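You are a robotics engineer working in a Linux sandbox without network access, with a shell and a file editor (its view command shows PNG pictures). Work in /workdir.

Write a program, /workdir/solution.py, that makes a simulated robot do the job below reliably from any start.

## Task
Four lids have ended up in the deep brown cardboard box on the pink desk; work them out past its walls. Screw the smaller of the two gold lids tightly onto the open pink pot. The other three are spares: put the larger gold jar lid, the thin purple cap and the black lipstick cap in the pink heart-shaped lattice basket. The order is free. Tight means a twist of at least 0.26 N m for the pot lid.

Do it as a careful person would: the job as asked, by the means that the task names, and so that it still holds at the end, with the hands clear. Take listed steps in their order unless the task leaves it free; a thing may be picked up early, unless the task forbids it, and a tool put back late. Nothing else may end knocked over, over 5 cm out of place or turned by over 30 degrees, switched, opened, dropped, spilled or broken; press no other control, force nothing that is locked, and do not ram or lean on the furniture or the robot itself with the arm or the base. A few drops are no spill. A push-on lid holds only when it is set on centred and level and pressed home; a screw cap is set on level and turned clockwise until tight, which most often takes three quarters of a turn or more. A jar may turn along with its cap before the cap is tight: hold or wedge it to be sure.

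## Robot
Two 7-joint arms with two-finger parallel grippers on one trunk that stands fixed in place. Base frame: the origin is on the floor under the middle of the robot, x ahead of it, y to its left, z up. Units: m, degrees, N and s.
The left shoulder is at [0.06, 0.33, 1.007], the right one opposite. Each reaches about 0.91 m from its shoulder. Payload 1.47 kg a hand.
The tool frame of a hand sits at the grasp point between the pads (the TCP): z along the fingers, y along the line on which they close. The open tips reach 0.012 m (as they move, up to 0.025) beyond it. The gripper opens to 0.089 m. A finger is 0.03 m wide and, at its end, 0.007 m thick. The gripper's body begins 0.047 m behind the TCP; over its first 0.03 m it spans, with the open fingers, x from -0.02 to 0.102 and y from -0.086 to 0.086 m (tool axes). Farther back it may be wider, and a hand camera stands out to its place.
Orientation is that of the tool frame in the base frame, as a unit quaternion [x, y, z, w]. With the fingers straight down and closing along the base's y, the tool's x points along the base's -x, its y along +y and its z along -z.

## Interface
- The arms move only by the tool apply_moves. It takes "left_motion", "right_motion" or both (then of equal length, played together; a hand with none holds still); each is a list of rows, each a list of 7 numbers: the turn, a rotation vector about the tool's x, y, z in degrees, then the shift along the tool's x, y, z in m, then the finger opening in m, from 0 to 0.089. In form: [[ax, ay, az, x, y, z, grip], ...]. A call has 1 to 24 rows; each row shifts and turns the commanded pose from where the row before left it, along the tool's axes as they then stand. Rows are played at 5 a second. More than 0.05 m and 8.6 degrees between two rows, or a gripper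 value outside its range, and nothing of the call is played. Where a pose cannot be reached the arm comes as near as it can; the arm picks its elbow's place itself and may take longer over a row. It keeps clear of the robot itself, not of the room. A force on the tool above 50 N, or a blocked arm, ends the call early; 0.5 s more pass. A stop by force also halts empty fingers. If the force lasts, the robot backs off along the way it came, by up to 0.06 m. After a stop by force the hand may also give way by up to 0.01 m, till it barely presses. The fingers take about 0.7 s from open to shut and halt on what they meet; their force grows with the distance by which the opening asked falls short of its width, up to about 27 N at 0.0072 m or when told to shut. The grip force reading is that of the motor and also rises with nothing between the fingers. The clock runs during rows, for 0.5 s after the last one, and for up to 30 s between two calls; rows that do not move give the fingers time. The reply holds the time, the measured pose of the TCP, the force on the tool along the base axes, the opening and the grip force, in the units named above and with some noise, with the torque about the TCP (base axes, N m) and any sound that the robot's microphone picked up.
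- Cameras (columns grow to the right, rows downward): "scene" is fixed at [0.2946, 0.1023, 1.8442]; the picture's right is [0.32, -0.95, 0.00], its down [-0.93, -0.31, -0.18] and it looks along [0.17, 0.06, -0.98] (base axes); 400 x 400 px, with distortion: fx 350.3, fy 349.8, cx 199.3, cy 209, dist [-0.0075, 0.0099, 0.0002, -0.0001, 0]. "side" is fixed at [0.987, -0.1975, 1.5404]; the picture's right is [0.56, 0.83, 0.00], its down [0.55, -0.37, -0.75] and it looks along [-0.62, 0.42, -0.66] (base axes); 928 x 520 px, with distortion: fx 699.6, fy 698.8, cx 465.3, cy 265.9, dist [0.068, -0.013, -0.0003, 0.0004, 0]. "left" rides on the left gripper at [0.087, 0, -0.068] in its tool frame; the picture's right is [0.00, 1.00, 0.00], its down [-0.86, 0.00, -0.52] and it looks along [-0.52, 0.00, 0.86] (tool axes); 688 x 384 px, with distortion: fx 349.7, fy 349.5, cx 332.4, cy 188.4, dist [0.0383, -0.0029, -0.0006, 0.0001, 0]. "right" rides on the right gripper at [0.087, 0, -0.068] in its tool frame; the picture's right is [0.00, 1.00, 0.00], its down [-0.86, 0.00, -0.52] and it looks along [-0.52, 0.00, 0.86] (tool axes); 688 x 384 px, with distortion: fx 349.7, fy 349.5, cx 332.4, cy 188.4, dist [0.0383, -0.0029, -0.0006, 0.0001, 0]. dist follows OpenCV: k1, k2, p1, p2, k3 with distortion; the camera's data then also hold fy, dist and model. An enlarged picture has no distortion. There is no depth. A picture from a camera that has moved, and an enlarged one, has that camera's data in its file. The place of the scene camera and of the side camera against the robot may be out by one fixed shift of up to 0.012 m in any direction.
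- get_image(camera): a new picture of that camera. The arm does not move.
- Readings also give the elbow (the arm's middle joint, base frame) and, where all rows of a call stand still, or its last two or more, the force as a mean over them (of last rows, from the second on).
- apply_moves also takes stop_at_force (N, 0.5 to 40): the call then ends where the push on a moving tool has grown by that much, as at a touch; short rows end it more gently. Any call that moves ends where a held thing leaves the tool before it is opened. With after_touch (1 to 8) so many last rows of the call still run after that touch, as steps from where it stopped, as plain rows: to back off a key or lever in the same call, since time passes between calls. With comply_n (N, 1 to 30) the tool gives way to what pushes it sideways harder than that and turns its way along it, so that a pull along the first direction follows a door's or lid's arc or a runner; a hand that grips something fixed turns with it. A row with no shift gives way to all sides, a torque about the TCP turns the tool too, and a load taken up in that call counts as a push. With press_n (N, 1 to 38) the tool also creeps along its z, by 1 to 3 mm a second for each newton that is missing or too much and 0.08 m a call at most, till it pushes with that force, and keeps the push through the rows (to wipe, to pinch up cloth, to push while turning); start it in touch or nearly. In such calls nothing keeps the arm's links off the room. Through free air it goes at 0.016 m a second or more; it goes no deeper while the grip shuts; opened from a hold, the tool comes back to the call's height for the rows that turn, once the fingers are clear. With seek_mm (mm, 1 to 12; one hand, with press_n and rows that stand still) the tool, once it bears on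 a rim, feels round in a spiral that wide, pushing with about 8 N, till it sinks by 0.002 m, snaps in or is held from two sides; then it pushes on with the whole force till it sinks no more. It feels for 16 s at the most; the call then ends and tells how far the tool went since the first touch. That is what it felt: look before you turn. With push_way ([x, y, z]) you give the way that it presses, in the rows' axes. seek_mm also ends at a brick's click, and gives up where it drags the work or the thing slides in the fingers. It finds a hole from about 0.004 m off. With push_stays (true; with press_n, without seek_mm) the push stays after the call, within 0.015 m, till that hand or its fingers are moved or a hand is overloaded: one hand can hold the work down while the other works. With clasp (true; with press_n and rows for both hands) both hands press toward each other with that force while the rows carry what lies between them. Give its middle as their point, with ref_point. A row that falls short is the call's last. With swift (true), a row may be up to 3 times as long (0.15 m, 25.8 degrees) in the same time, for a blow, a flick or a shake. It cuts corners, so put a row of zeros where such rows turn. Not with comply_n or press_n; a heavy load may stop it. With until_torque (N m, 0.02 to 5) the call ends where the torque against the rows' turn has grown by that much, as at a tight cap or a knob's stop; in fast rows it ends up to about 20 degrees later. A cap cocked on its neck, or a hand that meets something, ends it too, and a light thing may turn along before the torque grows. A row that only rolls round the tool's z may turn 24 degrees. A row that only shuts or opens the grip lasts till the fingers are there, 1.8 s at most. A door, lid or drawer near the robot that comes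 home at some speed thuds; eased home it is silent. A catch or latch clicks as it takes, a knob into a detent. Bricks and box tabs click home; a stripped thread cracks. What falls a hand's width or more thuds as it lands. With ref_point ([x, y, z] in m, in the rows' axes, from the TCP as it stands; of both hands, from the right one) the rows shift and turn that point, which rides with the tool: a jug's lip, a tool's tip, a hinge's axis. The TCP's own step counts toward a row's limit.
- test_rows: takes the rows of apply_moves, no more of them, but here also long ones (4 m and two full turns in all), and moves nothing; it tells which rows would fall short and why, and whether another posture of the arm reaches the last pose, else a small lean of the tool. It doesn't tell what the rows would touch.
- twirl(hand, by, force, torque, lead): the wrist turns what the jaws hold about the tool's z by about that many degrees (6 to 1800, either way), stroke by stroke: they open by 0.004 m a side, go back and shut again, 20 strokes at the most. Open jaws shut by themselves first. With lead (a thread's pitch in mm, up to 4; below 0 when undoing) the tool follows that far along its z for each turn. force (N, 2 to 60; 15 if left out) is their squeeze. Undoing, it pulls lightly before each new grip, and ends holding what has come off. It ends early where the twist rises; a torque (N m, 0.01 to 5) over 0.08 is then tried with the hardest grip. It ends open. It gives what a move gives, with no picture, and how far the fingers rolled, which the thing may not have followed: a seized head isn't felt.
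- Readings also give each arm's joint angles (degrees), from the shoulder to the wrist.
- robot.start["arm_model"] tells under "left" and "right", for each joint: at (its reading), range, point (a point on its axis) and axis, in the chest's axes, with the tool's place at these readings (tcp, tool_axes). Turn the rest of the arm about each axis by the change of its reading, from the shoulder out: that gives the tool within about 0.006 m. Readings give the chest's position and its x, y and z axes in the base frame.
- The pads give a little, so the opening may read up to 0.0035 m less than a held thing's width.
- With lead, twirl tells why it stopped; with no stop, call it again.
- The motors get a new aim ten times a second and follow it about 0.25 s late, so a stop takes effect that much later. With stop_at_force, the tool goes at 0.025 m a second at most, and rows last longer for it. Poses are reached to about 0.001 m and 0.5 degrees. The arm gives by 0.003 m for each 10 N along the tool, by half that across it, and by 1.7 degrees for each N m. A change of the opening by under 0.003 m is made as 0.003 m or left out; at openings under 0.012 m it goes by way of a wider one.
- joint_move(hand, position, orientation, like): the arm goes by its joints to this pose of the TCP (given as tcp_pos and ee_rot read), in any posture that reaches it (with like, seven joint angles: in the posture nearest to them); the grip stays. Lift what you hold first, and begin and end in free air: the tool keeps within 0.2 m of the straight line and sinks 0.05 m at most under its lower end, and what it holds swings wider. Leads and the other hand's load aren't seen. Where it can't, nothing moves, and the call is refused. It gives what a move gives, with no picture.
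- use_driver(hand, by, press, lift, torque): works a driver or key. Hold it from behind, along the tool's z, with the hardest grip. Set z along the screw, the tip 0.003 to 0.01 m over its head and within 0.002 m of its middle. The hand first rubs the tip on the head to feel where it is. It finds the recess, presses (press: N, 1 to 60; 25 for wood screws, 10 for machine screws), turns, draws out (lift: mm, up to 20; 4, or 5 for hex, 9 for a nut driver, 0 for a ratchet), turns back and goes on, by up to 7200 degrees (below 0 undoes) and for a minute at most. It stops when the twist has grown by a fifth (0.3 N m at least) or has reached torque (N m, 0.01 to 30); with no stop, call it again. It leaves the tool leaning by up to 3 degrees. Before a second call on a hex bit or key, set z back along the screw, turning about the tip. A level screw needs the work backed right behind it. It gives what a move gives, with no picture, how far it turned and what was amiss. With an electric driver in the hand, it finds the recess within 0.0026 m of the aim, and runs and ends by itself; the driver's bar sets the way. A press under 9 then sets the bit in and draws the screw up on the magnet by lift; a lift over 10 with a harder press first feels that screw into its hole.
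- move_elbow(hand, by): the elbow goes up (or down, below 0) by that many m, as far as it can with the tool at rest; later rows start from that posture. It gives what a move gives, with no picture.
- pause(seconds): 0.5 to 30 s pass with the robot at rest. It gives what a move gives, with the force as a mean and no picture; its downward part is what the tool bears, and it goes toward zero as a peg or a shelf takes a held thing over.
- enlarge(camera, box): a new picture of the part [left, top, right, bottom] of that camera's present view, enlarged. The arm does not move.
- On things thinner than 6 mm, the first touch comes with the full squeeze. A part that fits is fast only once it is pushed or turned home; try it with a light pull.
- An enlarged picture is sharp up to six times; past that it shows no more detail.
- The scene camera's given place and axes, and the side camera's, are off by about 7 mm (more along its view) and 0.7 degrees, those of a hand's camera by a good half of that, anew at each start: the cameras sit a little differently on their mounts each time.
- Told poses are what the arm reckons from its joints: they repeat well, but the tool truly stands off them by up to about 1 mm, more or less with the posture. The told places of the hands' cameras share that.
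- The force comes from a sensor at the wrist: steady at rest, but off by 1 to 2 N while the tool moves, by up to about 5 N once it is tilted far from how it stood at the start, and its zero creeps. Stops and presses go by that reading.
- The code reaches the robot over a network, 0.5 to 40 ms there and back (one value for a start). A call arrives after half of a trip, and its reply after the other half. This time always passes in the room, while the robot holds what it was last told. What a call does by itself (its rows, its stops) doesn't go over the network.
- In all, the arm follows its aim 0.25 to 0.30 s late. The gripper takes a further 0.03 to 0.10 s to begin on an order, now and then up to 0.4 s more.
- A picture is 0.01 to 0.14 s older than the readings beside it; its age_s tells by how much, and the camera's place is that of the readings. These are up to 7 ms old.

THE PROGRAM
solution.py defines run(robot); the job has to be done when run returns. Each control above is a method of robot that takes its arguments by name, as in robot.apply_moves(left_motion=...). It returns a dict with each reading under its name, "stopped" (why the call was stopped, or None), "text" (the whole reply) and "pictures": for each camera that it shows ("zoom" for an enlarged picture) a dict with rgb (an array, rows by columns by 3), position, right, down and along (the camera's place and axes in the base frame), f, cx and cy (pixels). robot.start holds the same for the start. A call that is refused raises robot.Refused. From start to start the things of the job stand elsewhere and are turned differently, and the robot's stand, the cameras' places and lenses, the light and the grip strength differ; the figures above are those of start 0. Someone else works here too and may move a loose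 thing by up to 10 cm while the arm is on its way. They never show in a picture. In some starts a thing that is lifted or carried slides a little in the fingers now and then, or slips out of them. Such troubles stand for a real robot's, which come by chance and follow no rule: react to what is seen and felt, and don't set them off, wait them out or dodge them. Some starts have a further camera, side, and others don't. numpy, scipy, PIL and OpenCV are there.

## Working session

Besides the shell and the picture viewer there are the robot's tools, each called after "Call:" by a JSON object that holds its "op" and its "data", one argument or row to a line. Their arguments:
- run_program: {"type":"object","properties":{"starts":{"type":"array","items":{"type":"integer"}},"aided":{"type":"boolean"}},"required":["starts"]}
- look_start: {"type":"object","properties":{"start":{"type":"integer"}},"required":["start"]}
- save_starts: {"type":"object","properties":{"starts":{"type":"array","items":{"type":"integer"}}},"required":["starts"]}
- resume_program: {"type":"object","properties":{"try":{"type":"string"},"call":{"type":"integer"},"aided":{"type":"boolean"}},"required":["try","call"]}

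Start 0 reads:
time: 0.0
left_tcp_pos: [0.3345, 0.2034, 1.1174]
left_ee_rot: [0.0, 1.0, 0.001, 0.0]
left_wrist_force: [0.0, 0.0, 0.0]
left_wrist_torque: [0.0, 0.0, 0.0]
left_gripper_width: 0.0888
left_gripper_force: 0.0
left_joint angles: [54.7, -35.8, -19.6, 121.7, -11.4, 92.5, -141.9]
left_elbow: [-0.0012, 0.4472, 1.2739]
right_tcp_pos: [0.3633, -0.1454, 1.1757]
right_ee_rot: [0.001, 1.0, 0.0, 0.0]
right_wrist_force: [0.0, 0.0, 0.0]
right_wrist_torque: [0.0, 0.0, 0.0]
right_gripper_width: 0.0888
right_gripper_force: 0.0
right_joint angles: [60.6, -21.8, -21.3, 102.1, -7.8, 98.2, -140.3]
right_elbow: [0.0448, -0.3951, 1.297]
chest position: [-0.0001, 0.0001, 1.0069]
chest axes: [[1.0, -0.0002, 0.0], [0.0002, 1.0, 0.0], [0.0, 0.0, 1.0]]
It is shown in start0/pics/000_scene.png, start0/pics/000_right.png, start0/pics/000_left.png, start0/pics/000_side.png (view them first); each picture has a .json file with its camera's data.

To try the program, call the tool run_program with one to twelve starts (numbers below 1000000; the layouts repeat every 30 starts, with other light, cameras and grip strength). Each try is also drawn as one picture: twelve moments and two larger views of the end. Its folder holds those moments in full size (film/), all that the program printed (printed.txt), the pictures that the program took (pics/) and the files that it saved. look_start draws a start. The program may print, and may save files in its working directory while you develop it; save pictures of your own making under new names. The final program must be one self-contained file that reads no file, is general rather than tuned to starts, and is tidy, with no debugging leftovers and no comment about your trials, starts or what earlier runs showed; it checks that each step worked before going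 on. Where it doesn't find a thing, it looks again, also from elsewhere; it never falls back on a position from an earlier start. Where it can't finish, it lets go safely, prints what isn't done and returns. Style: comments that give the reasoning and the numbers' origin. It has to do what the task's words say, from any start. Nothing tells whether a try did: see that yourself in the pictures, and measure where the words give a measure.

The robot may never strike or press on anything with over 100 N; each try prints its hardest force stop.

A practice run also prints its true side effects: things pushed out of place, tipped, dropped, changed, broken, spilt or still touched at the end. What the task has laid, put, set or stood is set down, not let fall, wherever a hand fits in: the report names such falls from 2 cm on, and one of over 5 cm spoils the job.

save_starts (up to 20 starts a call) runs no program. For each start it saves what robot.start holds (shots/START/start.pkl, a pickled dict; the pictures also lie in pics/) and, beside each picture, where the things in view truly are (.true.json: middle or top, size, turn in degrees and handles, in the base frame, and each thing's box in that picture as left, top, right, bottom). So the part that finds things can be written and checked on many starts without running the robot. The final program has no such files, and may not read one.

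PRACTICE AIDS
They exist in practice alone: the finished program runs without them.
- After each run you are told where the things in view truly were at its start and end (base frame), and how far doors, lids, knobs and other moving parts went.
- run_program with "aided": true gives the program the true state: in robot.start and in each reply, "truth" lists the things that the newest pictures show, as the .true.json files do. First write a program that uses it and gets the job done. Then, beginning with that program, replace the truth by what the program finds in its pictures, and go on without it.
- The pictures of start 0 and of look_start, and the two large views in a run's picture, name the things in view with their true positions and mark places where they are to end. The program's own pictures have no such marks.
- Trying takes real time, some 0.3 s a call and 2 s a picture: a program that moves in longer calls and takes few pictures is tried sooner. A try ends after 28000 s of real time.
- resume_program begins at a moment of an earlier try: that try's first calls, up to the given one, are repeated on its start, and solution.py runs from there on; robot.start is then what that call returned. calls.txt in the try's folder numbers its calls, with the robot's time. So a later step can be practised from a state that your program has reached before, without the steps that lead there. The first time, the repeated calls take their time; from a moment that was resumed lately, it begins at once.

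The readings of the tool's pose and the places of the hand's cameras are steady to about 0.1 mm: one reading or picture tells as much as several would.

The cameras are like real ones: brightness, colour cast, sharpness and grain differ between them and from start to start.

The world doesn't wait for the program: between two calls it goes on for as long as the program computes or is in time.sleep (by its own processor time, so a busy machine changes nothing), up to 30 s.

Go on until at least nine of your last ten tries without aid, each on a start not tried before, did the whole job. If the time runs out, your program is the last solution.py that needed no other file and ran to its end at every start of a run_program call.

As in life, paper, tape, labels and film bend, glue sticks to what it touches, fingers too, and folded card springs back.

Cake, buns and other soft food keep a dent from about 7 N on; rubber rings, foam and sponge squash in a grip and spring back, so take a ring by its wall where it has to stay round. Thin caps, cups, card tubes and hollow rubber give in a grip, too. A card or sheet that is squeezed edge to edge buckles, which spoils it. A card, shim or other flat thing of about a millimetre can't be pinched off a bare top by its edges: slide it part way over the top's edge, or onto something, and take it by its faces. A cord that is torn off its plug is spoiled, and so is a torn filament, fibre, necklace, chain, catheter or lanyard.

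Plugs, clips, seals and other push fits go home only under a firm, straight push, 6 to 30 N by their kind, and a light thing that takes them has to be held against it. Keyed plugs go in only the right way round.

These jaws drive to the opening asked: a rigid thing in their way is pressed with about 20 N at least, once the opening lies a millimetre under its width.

```bash
cd /workdir; ls -laR . | head -50; cat start0/pics/*.json; nproc; free -g; python3 -c "import cv2, numpy, scipy; print(cv2.__version__, numpy.__version__, scipy.__version__)"
```

```text
.:
total 16
drwxr-xr-x  4 agent agent 4096 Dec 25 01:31 .
drwxr-xr-x 22 root  root  4096 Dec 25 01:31 ..
drwxr-xr-x  2 agent agent 4096 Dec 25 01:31 pics
drwxr-xr-x  3 agent agent 4096 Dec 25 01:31 start0

./pics:
total 8
drwxr-xr-x 2 agent agent 4096 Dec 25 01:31 .
drwxr-xr-x 4 agent agent 4096 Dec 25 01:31 ..

./start0:
total 12
drwxr-xr-x 3 agent agent 4096 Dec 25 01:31 .
drwxr-xr-x 4 agent agent 4096 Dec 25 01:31 ..
drwxr-xr-x 2 agent agent 4096 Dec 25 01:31 pics

./start0/pics:
total 1880
drwxr-xr-x 2 agent agent   4096 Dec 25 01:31 .
drwxr-xr-x 3 agent agent   4096 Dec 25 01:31 ..
-rw-r--r-- 1 agent agent    274 Jan  1  1970 000_left.json
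-rw-r--r-- 1 agent agent 444469 Jan  1  1970 000_left.png
-rw-r--r-- 1 agent agent    276 Jan  1  1970 000_right.json
-rw-r--r-- 1 agent agent 396431 Jan  1  1970 000_right.png
-rw-r--r-- 1 agent agent    274 Jan  1  1970 000_scene.json
-rw-r--r-- 1 agent agent 255921 Jan  1  1970 000_scene.png
-rw-r--r-- 1 agent agent    274 Jan  1  1970 000_side.json
-rw-r--r-- 1 agent agent 796358 Jan  1  1970 000_side.png
{"position": [0.2491, 0.2034, 1.1851], "right": [0.0004, 1.0, 0.0019], "down": [0.8562, -0.0013, 0.5167], "along": [0.5167, 0.0015, -0.8562], "f": 349.7, "cx": 332.4, "cy": 188.4, "fy": 349.5, "dist": [0.0383, -0.0029, -0.0006, 0.0001, 0], "model": "radial", "age_s": 0.021}{"position": [0.2765, -0.1457, 1.2443], "right": [0.0025, 1.0, 0.0013], "down": [0.8563, -0.0028, 0.5166], "along": [0.5166, -0.0001, -0.8563], "f": 349.7, "cx": 332.4, "cy": 188.4, "fy": 349.5, "dist": [0.0383, -0.0029, -0.0006, 0.0001, 0], "model": "radial", "age_s": 0.033}{"position": [0.2946, 0.1023, 1.8442], "right": [0.3179, -0.9481, 0.0], "down": [-0.933, -0.3129, -0.178], "along": [0.1687, 0.0566, -0.984], "f": 350.3, "cx": 199.3, "cy": 209.0, "fy": 349.8, "dist": [-0.0075, 0.0099, 0.0002, -0.0001, 0], "model": "radial", "age_s": 0.099}{"position": [0.987, -0.1975, 1.5404], "right": [0.5582, 0.8297, 0.0], "down": [0.5462, -0.3675, -0.7527], "along": [-0.6245, 0.4202, -0.6583], "f": 699.6, "cx": 465.3, "cy": 265.9, "fy": 698.8, "dist": [0.068, -0.013, -0.0003, 0.0004, 0], "model": "radial", "age_s": 0.052}2
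               total        used        free      shared  buff/cache   available
Mem:               3           0           3           0           0           3
Swap:              0           0           0
4.12.0 2.3.5 1.16.1
```

View /workdir/start0/pics/000_scene.png

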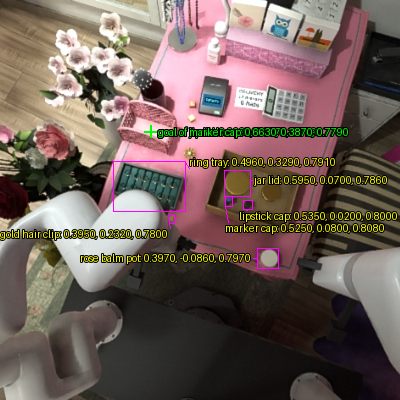

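View /workdir/start0/pics/000_right.png

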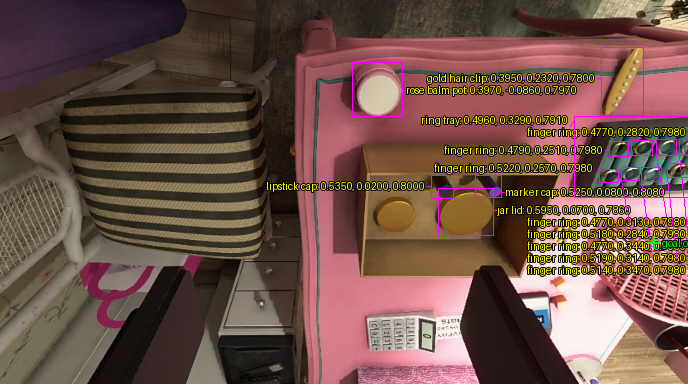

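View /workdir/start0/pics/000_left.png

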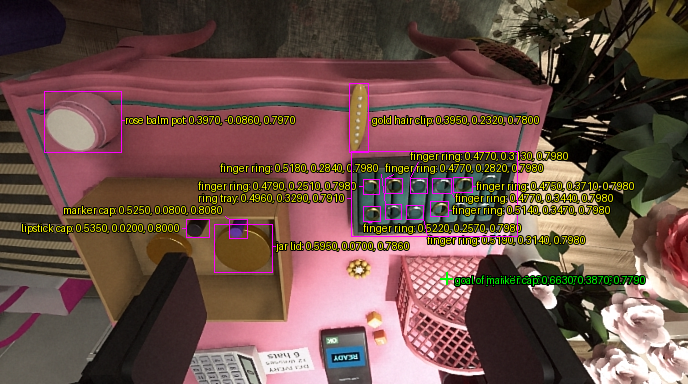

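View /workdir/start0/pics/000_side.png

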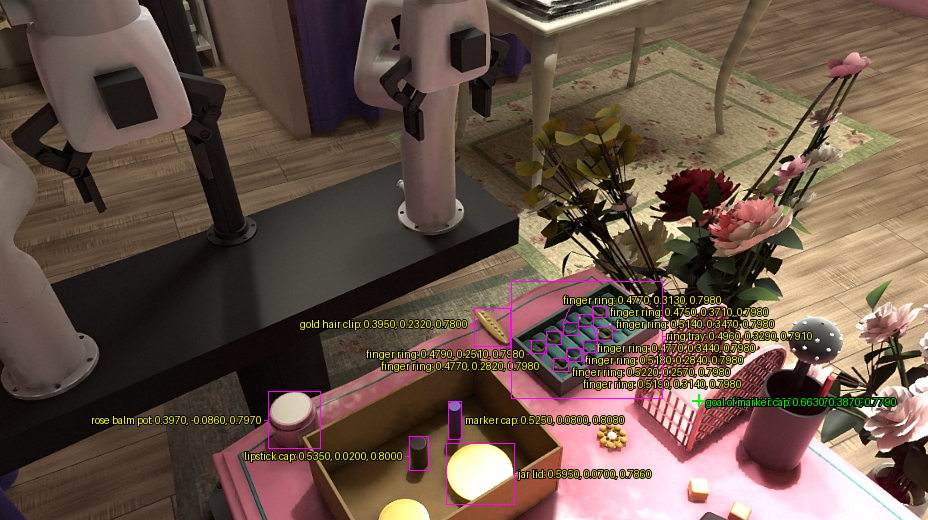

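Call:
{"op": "save_starts", "data": {
  "starts": [0,1,2,3,4,5,6,7,8,9,10,11,12,13,14,15,16,17,18,19]
}}

```text
shots/0: start.pkl, pics/000_scene.true.json, pics/000_right.true.json, pics/000_left.true.json, pics/000_side.true.json
shots/1: start.pkl, pics/000_scene.true.json, pics/000_right.true.json, pics/000_left.true.json, pics/000_side.true.json
shots/2: start.pkl, pics/000_scene.true.json, pics/000_right.true.json, pics/000_left.true.json, pics/000_side.true.json
shots/3: start.pkl, pics/000_scene.true.json, pics/000_right.true.json, pics/000_left.true.json, pics/000_side.true.json
shots/4: start.pkl, pics/000_scene.true.json, pics/000_right.true.json, pics/000_left.true.json, pics/000_side.true.json
shots/5: start.pkl, pics/000_scene.true.json, pics/000_right.true.json, pics/000_left.true.json, pics/000_side.true.json
shots/6: start.pkl, pics/000_scene.true.json, pics/000_right.true.json, pics/000_left.true.json, pics/000_side.true.json
shots/7: start.pkl, pics/000_scene.true.json, pics/000_right.true.json, pics/000_left.true.json, pics/000_side.true.json
shots/8: start.pkl, pics/000_scene.true.json, pics/000_right.true.json, pics/000_left.true.json, pics/000_side.true.json
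shots/9: start.pkl, pics/000_scene.true.json, pics/000_right.true.json, pics/000_left.true.json, pics/000_side.true.json
shots/10: start.pkl, pics/000_scene.true.json, pics/000_right.true.json, pics/000_left.true.json, pics/000_side.true.json
shots/11: start.pkl, pics/000_scene.true.json, pics/000_right.true.json, pics/000_left.true.json, pics/000_side.true.json
shots/12: start.pkl, pics/000_scene.true.json, pics/000_right.true.json, pics/000_left.true.json, pics/000_side.true.json
shots/13: start.pkl, pics/000_scene.true.json, pics/000_right.true.json, pics/000_left.true.json, pics/000_side.true.json
shots/14: start.pkl, pics/000_scene.true.json, pics/000_right.true.json, pics/000_left.true.json, pics/000_side.true.json
shots/15: start.pkl, pics/000_scene.true.json, pics/000_right.true.json, pics/000_left.true.json, pics/000_side.true.json
shots/16: start.pkl, pics/000_scene.true.json, pics/000_right.true.json, pics/000_left.true.json, pics/000_side.true.json
shots/17: start.pkl, pics/000_scene.true.json, pics/000_right.true.json, pics/000_left.true.json, pics/000_side.true.json
shots/18: start.pkl, pics/000_scene.true.json, pics/000_right.true.json, pics/000_left.true.json, pics/000_side.true.json
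shots/19: start.pkl, pics/000_scene.true.json, pics/000_right.true.json, pics/000_left.true.json, pics/000_side.true.json
```

```bash
cd /workdir; ls shots/0 shots/0/pics; for c in scene right; do cat shots/0/pics/000_$c.true.json; echo; done; python3 -c "
import pickle
d=pickle.load(open('shots/0/start.pkl','rb'))
for k,v in d.items():
    if k=='pictures':
        for c,p in v.items(): print(c,{a:(b if a!='rgb' else b.shape) for a,b in p.items()})
    else: print(k,v)
"
```

```text
shots/0:
pics
start.pkl

shots/0/pics:
000_left.json
000_left.png
000_left.true.json
000_right.json
000_right.png
000_right.true.json
000_scene.json
000_scene.png
000_scene.true.json
000_side.json
000_side.png
000_side.true.json
{"time_s": 0.0, "things": [{"name": "rose balm pot", "centre": [0.397, -0.086, 0.797], "size": [0.06, 0.06, 0.044], "yaw": 96.0, "tilt": 0, "foot_top_z": [0.775, 0.819], "box": [257, 248, 278, 268]}, {"name": "jar lid", "centre": [0.595, 0.07, 0.786], "size": [0.082, 0.082, 0.014], "yaw": -90.0, "tilt": 0, "foot_top_z": [0.779, 0.793], "box": [224, 170, 250, 196]}, {"name": "lattice basket", "top": [0.663, 0.387, 0.779], "size": [0.136, 0.08], "yaw": -90.0}, {"name": "lipstick cap", "centre": [0.535, 0.02, 0.8], "size": [0.022, 0.022, 0.042], "yaw": -90.0, "tilt": 0, "foot_top_z": [0.779, 0.821], "box": [243, 200, 252, 209]}, {"name": "marker cap", "centre": [0.525, 0.08, 0.808], "size": [0.016, 0.016, 0.059], "yaw": -90.0, "tilt": 0, "foot_top_z": [0.779, 0.838], "box": [225, 196, 232, 206]}, {"name": "gold hair clip", "centre": [0.395, 0.232, 0.78], "size": [0.084, 0.02, 0.011], "yaw": -2.0, "tilt": 0, "foot_top_z": [0.775, 0.786], "box": [169, 214, 174, 223]}, {"name": "finger ring", "centre": [0.479, 0.251, 0.798], "size": [0.021, 0.024, 0.006], "yaw": -79.0, "tilt":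 0, "foot_top_z": [0.795, 0.801]}, {"name": "finger ring", "centre": [0.477, 0.282, 0.798], "size": [0.021, 0.024, 0.006], "yaw": -84.0, "tilt": 0, "foot_top_z": [0.795, 0.801]}, {"name": "finger ring", "centre": [0.477, 0.313, 0.798], "size": [0.021, 0.024, 0.006], "yaw": -93.0, "tilt": 0, "foot_top_z": [0.795, 0.801]}, {"name": "finger ring", "centre": [0.522, 0.257, 0.798], "size": [0.021, 0.024, 0.006], "yaw": -82.0, "tilt": 0, "foot_top_z": [0.795, 0.801]}, {"name": "finger ring", "centre": [0.518, 0.284, 0.798], "size": [0.021, 0.024, 0.006], "yaw": -81.0, "tilt": 0, "foot_top_z": [0.795, 0.801]}, {"name": "finger ring", "centre": [0.477, 0.344, 0.798], "size": [0.021, 0.024, 0.006], "yaw": -94.0, "tilt": 0, "foot_top_z": [0.795, 0.801]}, {"name": "finger ring", "centre": [0.519, 0.314, 0.798], "size": [0.021, 0.024, 0.006], "yaw": -80.0, "tilt": 0, "foot_top_z": [0.795, 0.801]}, {"name": "finger ring", "centre": [0.475, 0.371, 0.798], "size": [0.021, 0.024, 0.006], "yaw": -78.0, "tilt": 0, "foot_top_z": [0.795, 0.801]}, {"name": "ring tray", "centre": [0.496, 0.329, 0.791], "size": [0.2, 0.105, 0.032], "yaw": -87.0, "tilt": 0, "foot_top_z": [0.775, 0.807], "box": [113, 161, 185, 211]}, {"name": "finger ring", "centre": [0.514, 0.347, 0.798], "size": [0.021, 0.024, 0.006], "yaw": -79.0, "tilt": 0, "foot_top_z": [0.795, 0.801]}]}
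{"time_s": 0.0, "things": [{"name": "rose balm pot", "centre": [0.397, -0.086, 0.797], "size": [0.06, 0.06, 0.044], "yaw": 96.0, "tilt": 0, "foot_top_z": [0.775, 0.819], "box": [352, 62, 402, 116]}, {"name": "jar lid", "centre": [0.595, 0.07, 0.786], "size": [0.082, 0.082, 0.014], "yaw": -90.0, "tilt": 0, "foot_top_z": [0.779, 0.793], "box": [438, 188, 493, 235]}, {"name": "lattice basket", "top": [0.663, 0.387, 0.779], "size": [0.136, 0.08], "yaw": -90.0}, {"name": "lipstick cap", "centre": [0.535, 0.02, 0.8], "size": [0.022, 0.022, 0.042], "yaw": -90.0, "tilt": 0, "foot_top_z": [0.779, 0.821], "box": [431, 175, 453, 198]}, {"name": "marker cap", "centre": [0.525, 0.08, 0.808], "size": [0.016, 0.016, 0.059], "yaw": -90.0, "tilt": 0, "foot_top_z": [0.779, 0.838], "box": [475, 175, 501, 197]}, {"name": "gold hair clip", "centre": [0.395, 0.232, 0.78], "size": [0.084, 0.02, 0.011], "yaw": -2.0, "tilt": 0, "foot_top_z": [0.775, 0.786], "box": [601, 47, 643, 115]}, {"name": "finger ring", "centre": [0.479, 0.251, 0.798], "size": [0.021, 0.024, 0.006], "yaw": -79.0, "tilt": 0, "foot_top_z": [0.795, 0.801], "box": [609, 141, 628, 156]}, {"name": "finger ring", "centre": [0.477, 0.282, 0.798], "size": [0.021, 0.024, 0.006], "yaw": -84.0, "tilt": 0, "foot_top_z": [0.795, 0.801], "box": [631, 140, 652, 155]}, {"name": "finger ring", "centre": [0.477, 0.313, 0.798], "size": [0.021, 0.024, 0.006], "yaw": -93.0, "tilt": 0, "foot_top_z": [0.795, 0.801], "box": [656, 139, 676, 155]}, {"name": "finger ring", "centre": [0.522, 0.257, 0.798], "size": [0.021, 0.024, 0.006], "yaw": -82.0, "tilt": 0, "foot_top_z": [0.795, 0.801], "box": [599, 169, 618, 182]}, {"name": "finger ring", "centre": [0.518, 0.284, 0.798], "size": [0.021, 0.024, 0.006], "yaw": -81.0, "tilt": 0, "foot_top_z": [0.795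, 0.801], "box": [621, 167, 639, 180]}, {"name": "finger ring", "centre": [0.477, 0.344, 0.798], "size": [0.021, 0.024, 0.006], "yaw": -94.0, "tilt": 0, "foot_top_z": [0.795, 0.801], "box": [679, 139, 697, 155]}, {"name": "finger ring", "centre": [0.519, 0.314, 0.798], "size": [0.021, 0.024, 0.006], "yaw": -80.0, "tilt": 0, "foot_top_z": [0.795, 0.801], "box": [641, 167, 661, 181]}, {"name": "finger ring", "centre": [0.475, 0.371, 0.798], "size": [0.021, 0.024, 0.006], "yaw": -78.0, "tilt": 0, "foot_top_z": [0.795, 0.801]}, {"name": "ring tray", "centre": [0.496, 0.329, 0.791], "size": [0.2, 0.105, 0.032], "yaw": -87.0, "tilt": 0, "foot_top_z": [0.775, 0.807], "box": [574, 116, 697, 197]}, {"name": "finger ring", "centre": [0.514, 0.347, 0.798], "size": [0.021, 0.024, 0.006], "yaw": -79.0, "tilt": 0, "foot_top_z": [0.795, 0.801], "box": [667, 163, 688, 177]}]}
stopped None
text time: 0.0
left_tcp_pos: [0.3345, 0.2034, 1.1174]
left_ee_rot: [0.0, 1.0, 0.001, 0.0]
left_wrist_force: [0.0, 0.0, 0.0]
left_wrist_torque: [0.0, 0.0, 0.0]
left_gripper_width: 0.0888
left_gripper_force: 0.0
left_joint angles: [54.7, -35.8, -19.6, 121.7, -11.4, 92.5, -141.9]
left_elbow: [-0.0012, 0.4472, 1.2739]
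right_tcp_pos: [0.3633, -0.1454, 1.1757]
right_ee_rot: [0.001, 1.0, 0.0, 0.0]
right_wrist_force: [0.0, 0.0, 0.0]
right_wrist_torque: [0.0, 0.0, 0.0]
right_gripper_width: 0.0888
right_gripper_force: 0.0
right_joint angles: [60.6, -21.8, -21.3, 102.1, -7.8, 98.2, -140.3]
right_elbow: [0.0448, -0.3951, 1.297]
chest position: [-0.0001, 0.0001, 1.0069]
chest axes: [[1.0, -0.0002, 0.0], [0.0002, 1.0, 0.0], [0.0, 0.0, 1.0]]
time 0.0
left_tcp_pos [0.3345, 0.2034, 1.1174]
left_ee_rot [0.0, 1.0, 0.001, 0.0]
left_wrist_force [0.0, 0.0, 0.0]
left_wrist_torque [0.0, 0.0, 0.0]
left_gripper_width 0.0888
left_gripper_force 0.0
left_joint angles [54.7, -35.8, -19.6, 121.7, -11.4, 92.5, -141.9]
left_elbow [-0.0012, 0.4472, 1.2739]
right_tcp_pos [0.3633, -0.1454, 1.1757]
right_ee_rot [0.001, 1.0, 0.0, 0.0]
right_wrist_force [0.0, 0.0, 0.0]
right_wrist_torque [0.0, 0.0, 0.0]
right_gripper_width 0.0888
right_gripper_force 0.0
right_joint angles [60.6, -21.8, -21.3, 102.1, -7.8, 98.2, -140.3]
right_elbow [0.0448, -0.3951, 1.297]
chest position [-0.0001, 0.0001, 1.0069]
chest axes [[1.0, -0.0002, 0.0], [0.0002, 1.0, 0.0], [0.0, 0.0, 1.0]]
scene {'position': array([0.2946, 0.1023, 1.8442]), 'right': array([ 0.3179, -0.9481,  0.    ]), 'down': array([-0.933 , -0.3129, -0.178 ]), 'along': array([ 0.1687,  0.0566, -0.984 ]), 'f': 350.3, 'cx': 199.3, 'cy': 209.0, 'fy': 349.8, 'dist': array([-0.0075,  0.0099,  0.0002, -0.0001,  0.    ]), 'model': 'radial', 'age_s': 0.099, 'rgb': (400, 400, 3)}
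right {'position': array([ 0.2765, -0.1457,  1.2443]), 'right': array([0.0025, 1.    , 0.0013]), 'down': array([ 0.8563, -0.0028,  0.5166]), 'along': array([ 5.166e-01, -1.000e-04, -8.563e-01]), 'f': 349.7, 'cx': 332.4, 'cy': 188.4, 'fy': 349.5, 'dist': array([ 0.0383, -0.0029, -0.0006,  0.0001,  0.    ]), 'model': 'radial', 'age_s': 0.033, 'rgb': (384, 688, 3)}
left {'position': array([0.2491, 0.2034, 1.1851]), 'right': array([4.0e-04, 1.0e+00, 1.9e-03]), 'down': array([ 0.8562, -0.0013,  0.5167]), 'along': array([ 0.5167,  0.0015, -0.8562]), 'f': 349.7, 'cx': 332.4, 'cy': 188.4, 'fy': 349.5, 'dist': array([ 0.0383, -0.0029, -0.0006,  0.0001,  0.    ]), 'model': 'radial', 'age_s': 0.021, 'rgb': (384, 688, 3)}
side {'position': array([ 0.987 , -0.1975,  1.5404]), 'right': array([0.5582, 0.8297, 0.    ]), 'down': array([ 0.5462, -0.3675, -0.7527]), 'along': array([-0.6245,  0.4202, -0.6583]), 'f': 699.6, 'cx': 465.3, 'cy': 265.9, 'fy': 698.8, 'dist': array([ 0.068 , -0.013 , -0.0003,  0.0004,  0.    ]), 'model': 'radial', 'age_s': 0.052, 'rgb': (520, 928, 3)}
arm_model {'left': {'at': [54.67, -35.77, -19.56, 121.67, -11.37, 92.47, -141.86], 'range': [[-175.0, 175.0], [-116.0, 118.0], [-175.0, 175.0], [-3.0, 181.0], [-175.0, 175.0], [-95.0, 178.0], [-175.0, 175.0]], 'point': [[0.06, 0.33, 0.0], [0.06, 0.33, 0.0], [-0.039, 0.4697, 0.2377], [-0.0015, 0.4471, 0.2667], [0.2746, 0.2499, 0.3572], [0.2746, 0.2499, 0.3572], [0.3345, 0.2032, 0.2602]], 'axis': [[0.0, 0.0, -1.0], [0.8158, 0.5783, 0.0], [0.338, -0.4768, -0.8114], [0.6117, 0.7665, -0.1956], [-0.7862, 0.6165, -0.0427], [0.617, 0.787, 0.0014], [-0.0006, -0.0013, 1.0]], 'slides': [False, False, False, False, False, False, False], 'tcp': [0.3345, 0.2034, 0.1104], 'tool_axes': [[-1.0, -0.0007, -0.0006], [-0.0007, 1.0, 0.0013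], [0.0006, 0.0013, -1.0]]}, 'right': {'at': [60.62, -21.82, -21.29, 102.12, -7.84, 98.24, -140.32], 'range': [[-175.0, 175.0], [-116.0, 118.0], [-175.0, 175.0], [-3.0, 181.0], [-175.0, 175.0], [-95.0, 178.0], [-175.0, 175.0]], 'point': [[0.06, -0.33, 0.0], [0.06, -0.33, 0.0], [0.0066, -0.4249, 0.272], [0.0455, -0.3947, 0.2902], [0.3048, -0.1938, 0.4154], [0.3048, -0.1938, 0.4154], [0.3634, -0.1453, 0.3184]], 'axis': [[0.0, 0.0, 1.0], [-0.8714, 0.4906, 0.0], [-0.1824, -0.3239, 0.9283], [-0.6466, 0.7508, 0.135], [0.7625, 0.6308, 0.1437], [-0.6374, 0.7705, -0.0001], [0.0004, 0.0002, -1.0]], 'slides': [False, False, False, False, False, False, False], 'tcp': [0.3635, -0.1453, 0.1686], 'tool_axes': [[-1.0, 0.0014, -0.0004], [0.0014, 1.0, 0.0002], [0.0004, 0.0002, -1.0]]}}
```

Call:
{"op": "save_starts", "data": {
  "starts": [20,21,22,23,24,25,26,27,28,29]
}}

```text
shots/20: start.pkl, pics/000_scene.true.json, pics/000_right.true.json, pics/000_left.true.json, pics/000_side.true.json
shots/21: start.pkl, pics/000_scene.true.json, pics/000_right.true.json, pics/000_left.true.json, pics/000_side.true.json
shots/22: start.pkl, pics/000_scene.true.json, pics/000_right.true.json, pics/000_left.true.json, pics/000_side.true.json
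shots/23: start.pkl, pics/000_scene.true.json, pics/000_right.true.json, pics/000_left.true.json, pics/000_side.true.json
shots/24: start.pkl, pics/000_scene.true.json, pics/000_right.true.json, pics/000_left.true.json, pics/000_side.true.json
shots/25: start.pkl, pics/000_scene.true.json, pics/000_right.true.json, pics/000_left.true.json, pics/000_side.true.json
shots/26: start.pkl, pics/000_scene.true.json, pics/000_right.true.json, pics/000_left.true.json, pics/000_side.true.json
shots/27: start.pkl, pics/000_scene.true.json, pics/000_right.true.json, pics/000_left.true.json, pics/000_side.true.json
shots/28: start.pkl, pics/000_scene.true.json, pics/000_right.true.json, pics/000_left.true.json, pics/000_side.true.json
shots/29: start.pkl, pics/000_scene.true.json, pics/000_right.true.json, pics/000_left.true.json, pics/000_side.true.json
```

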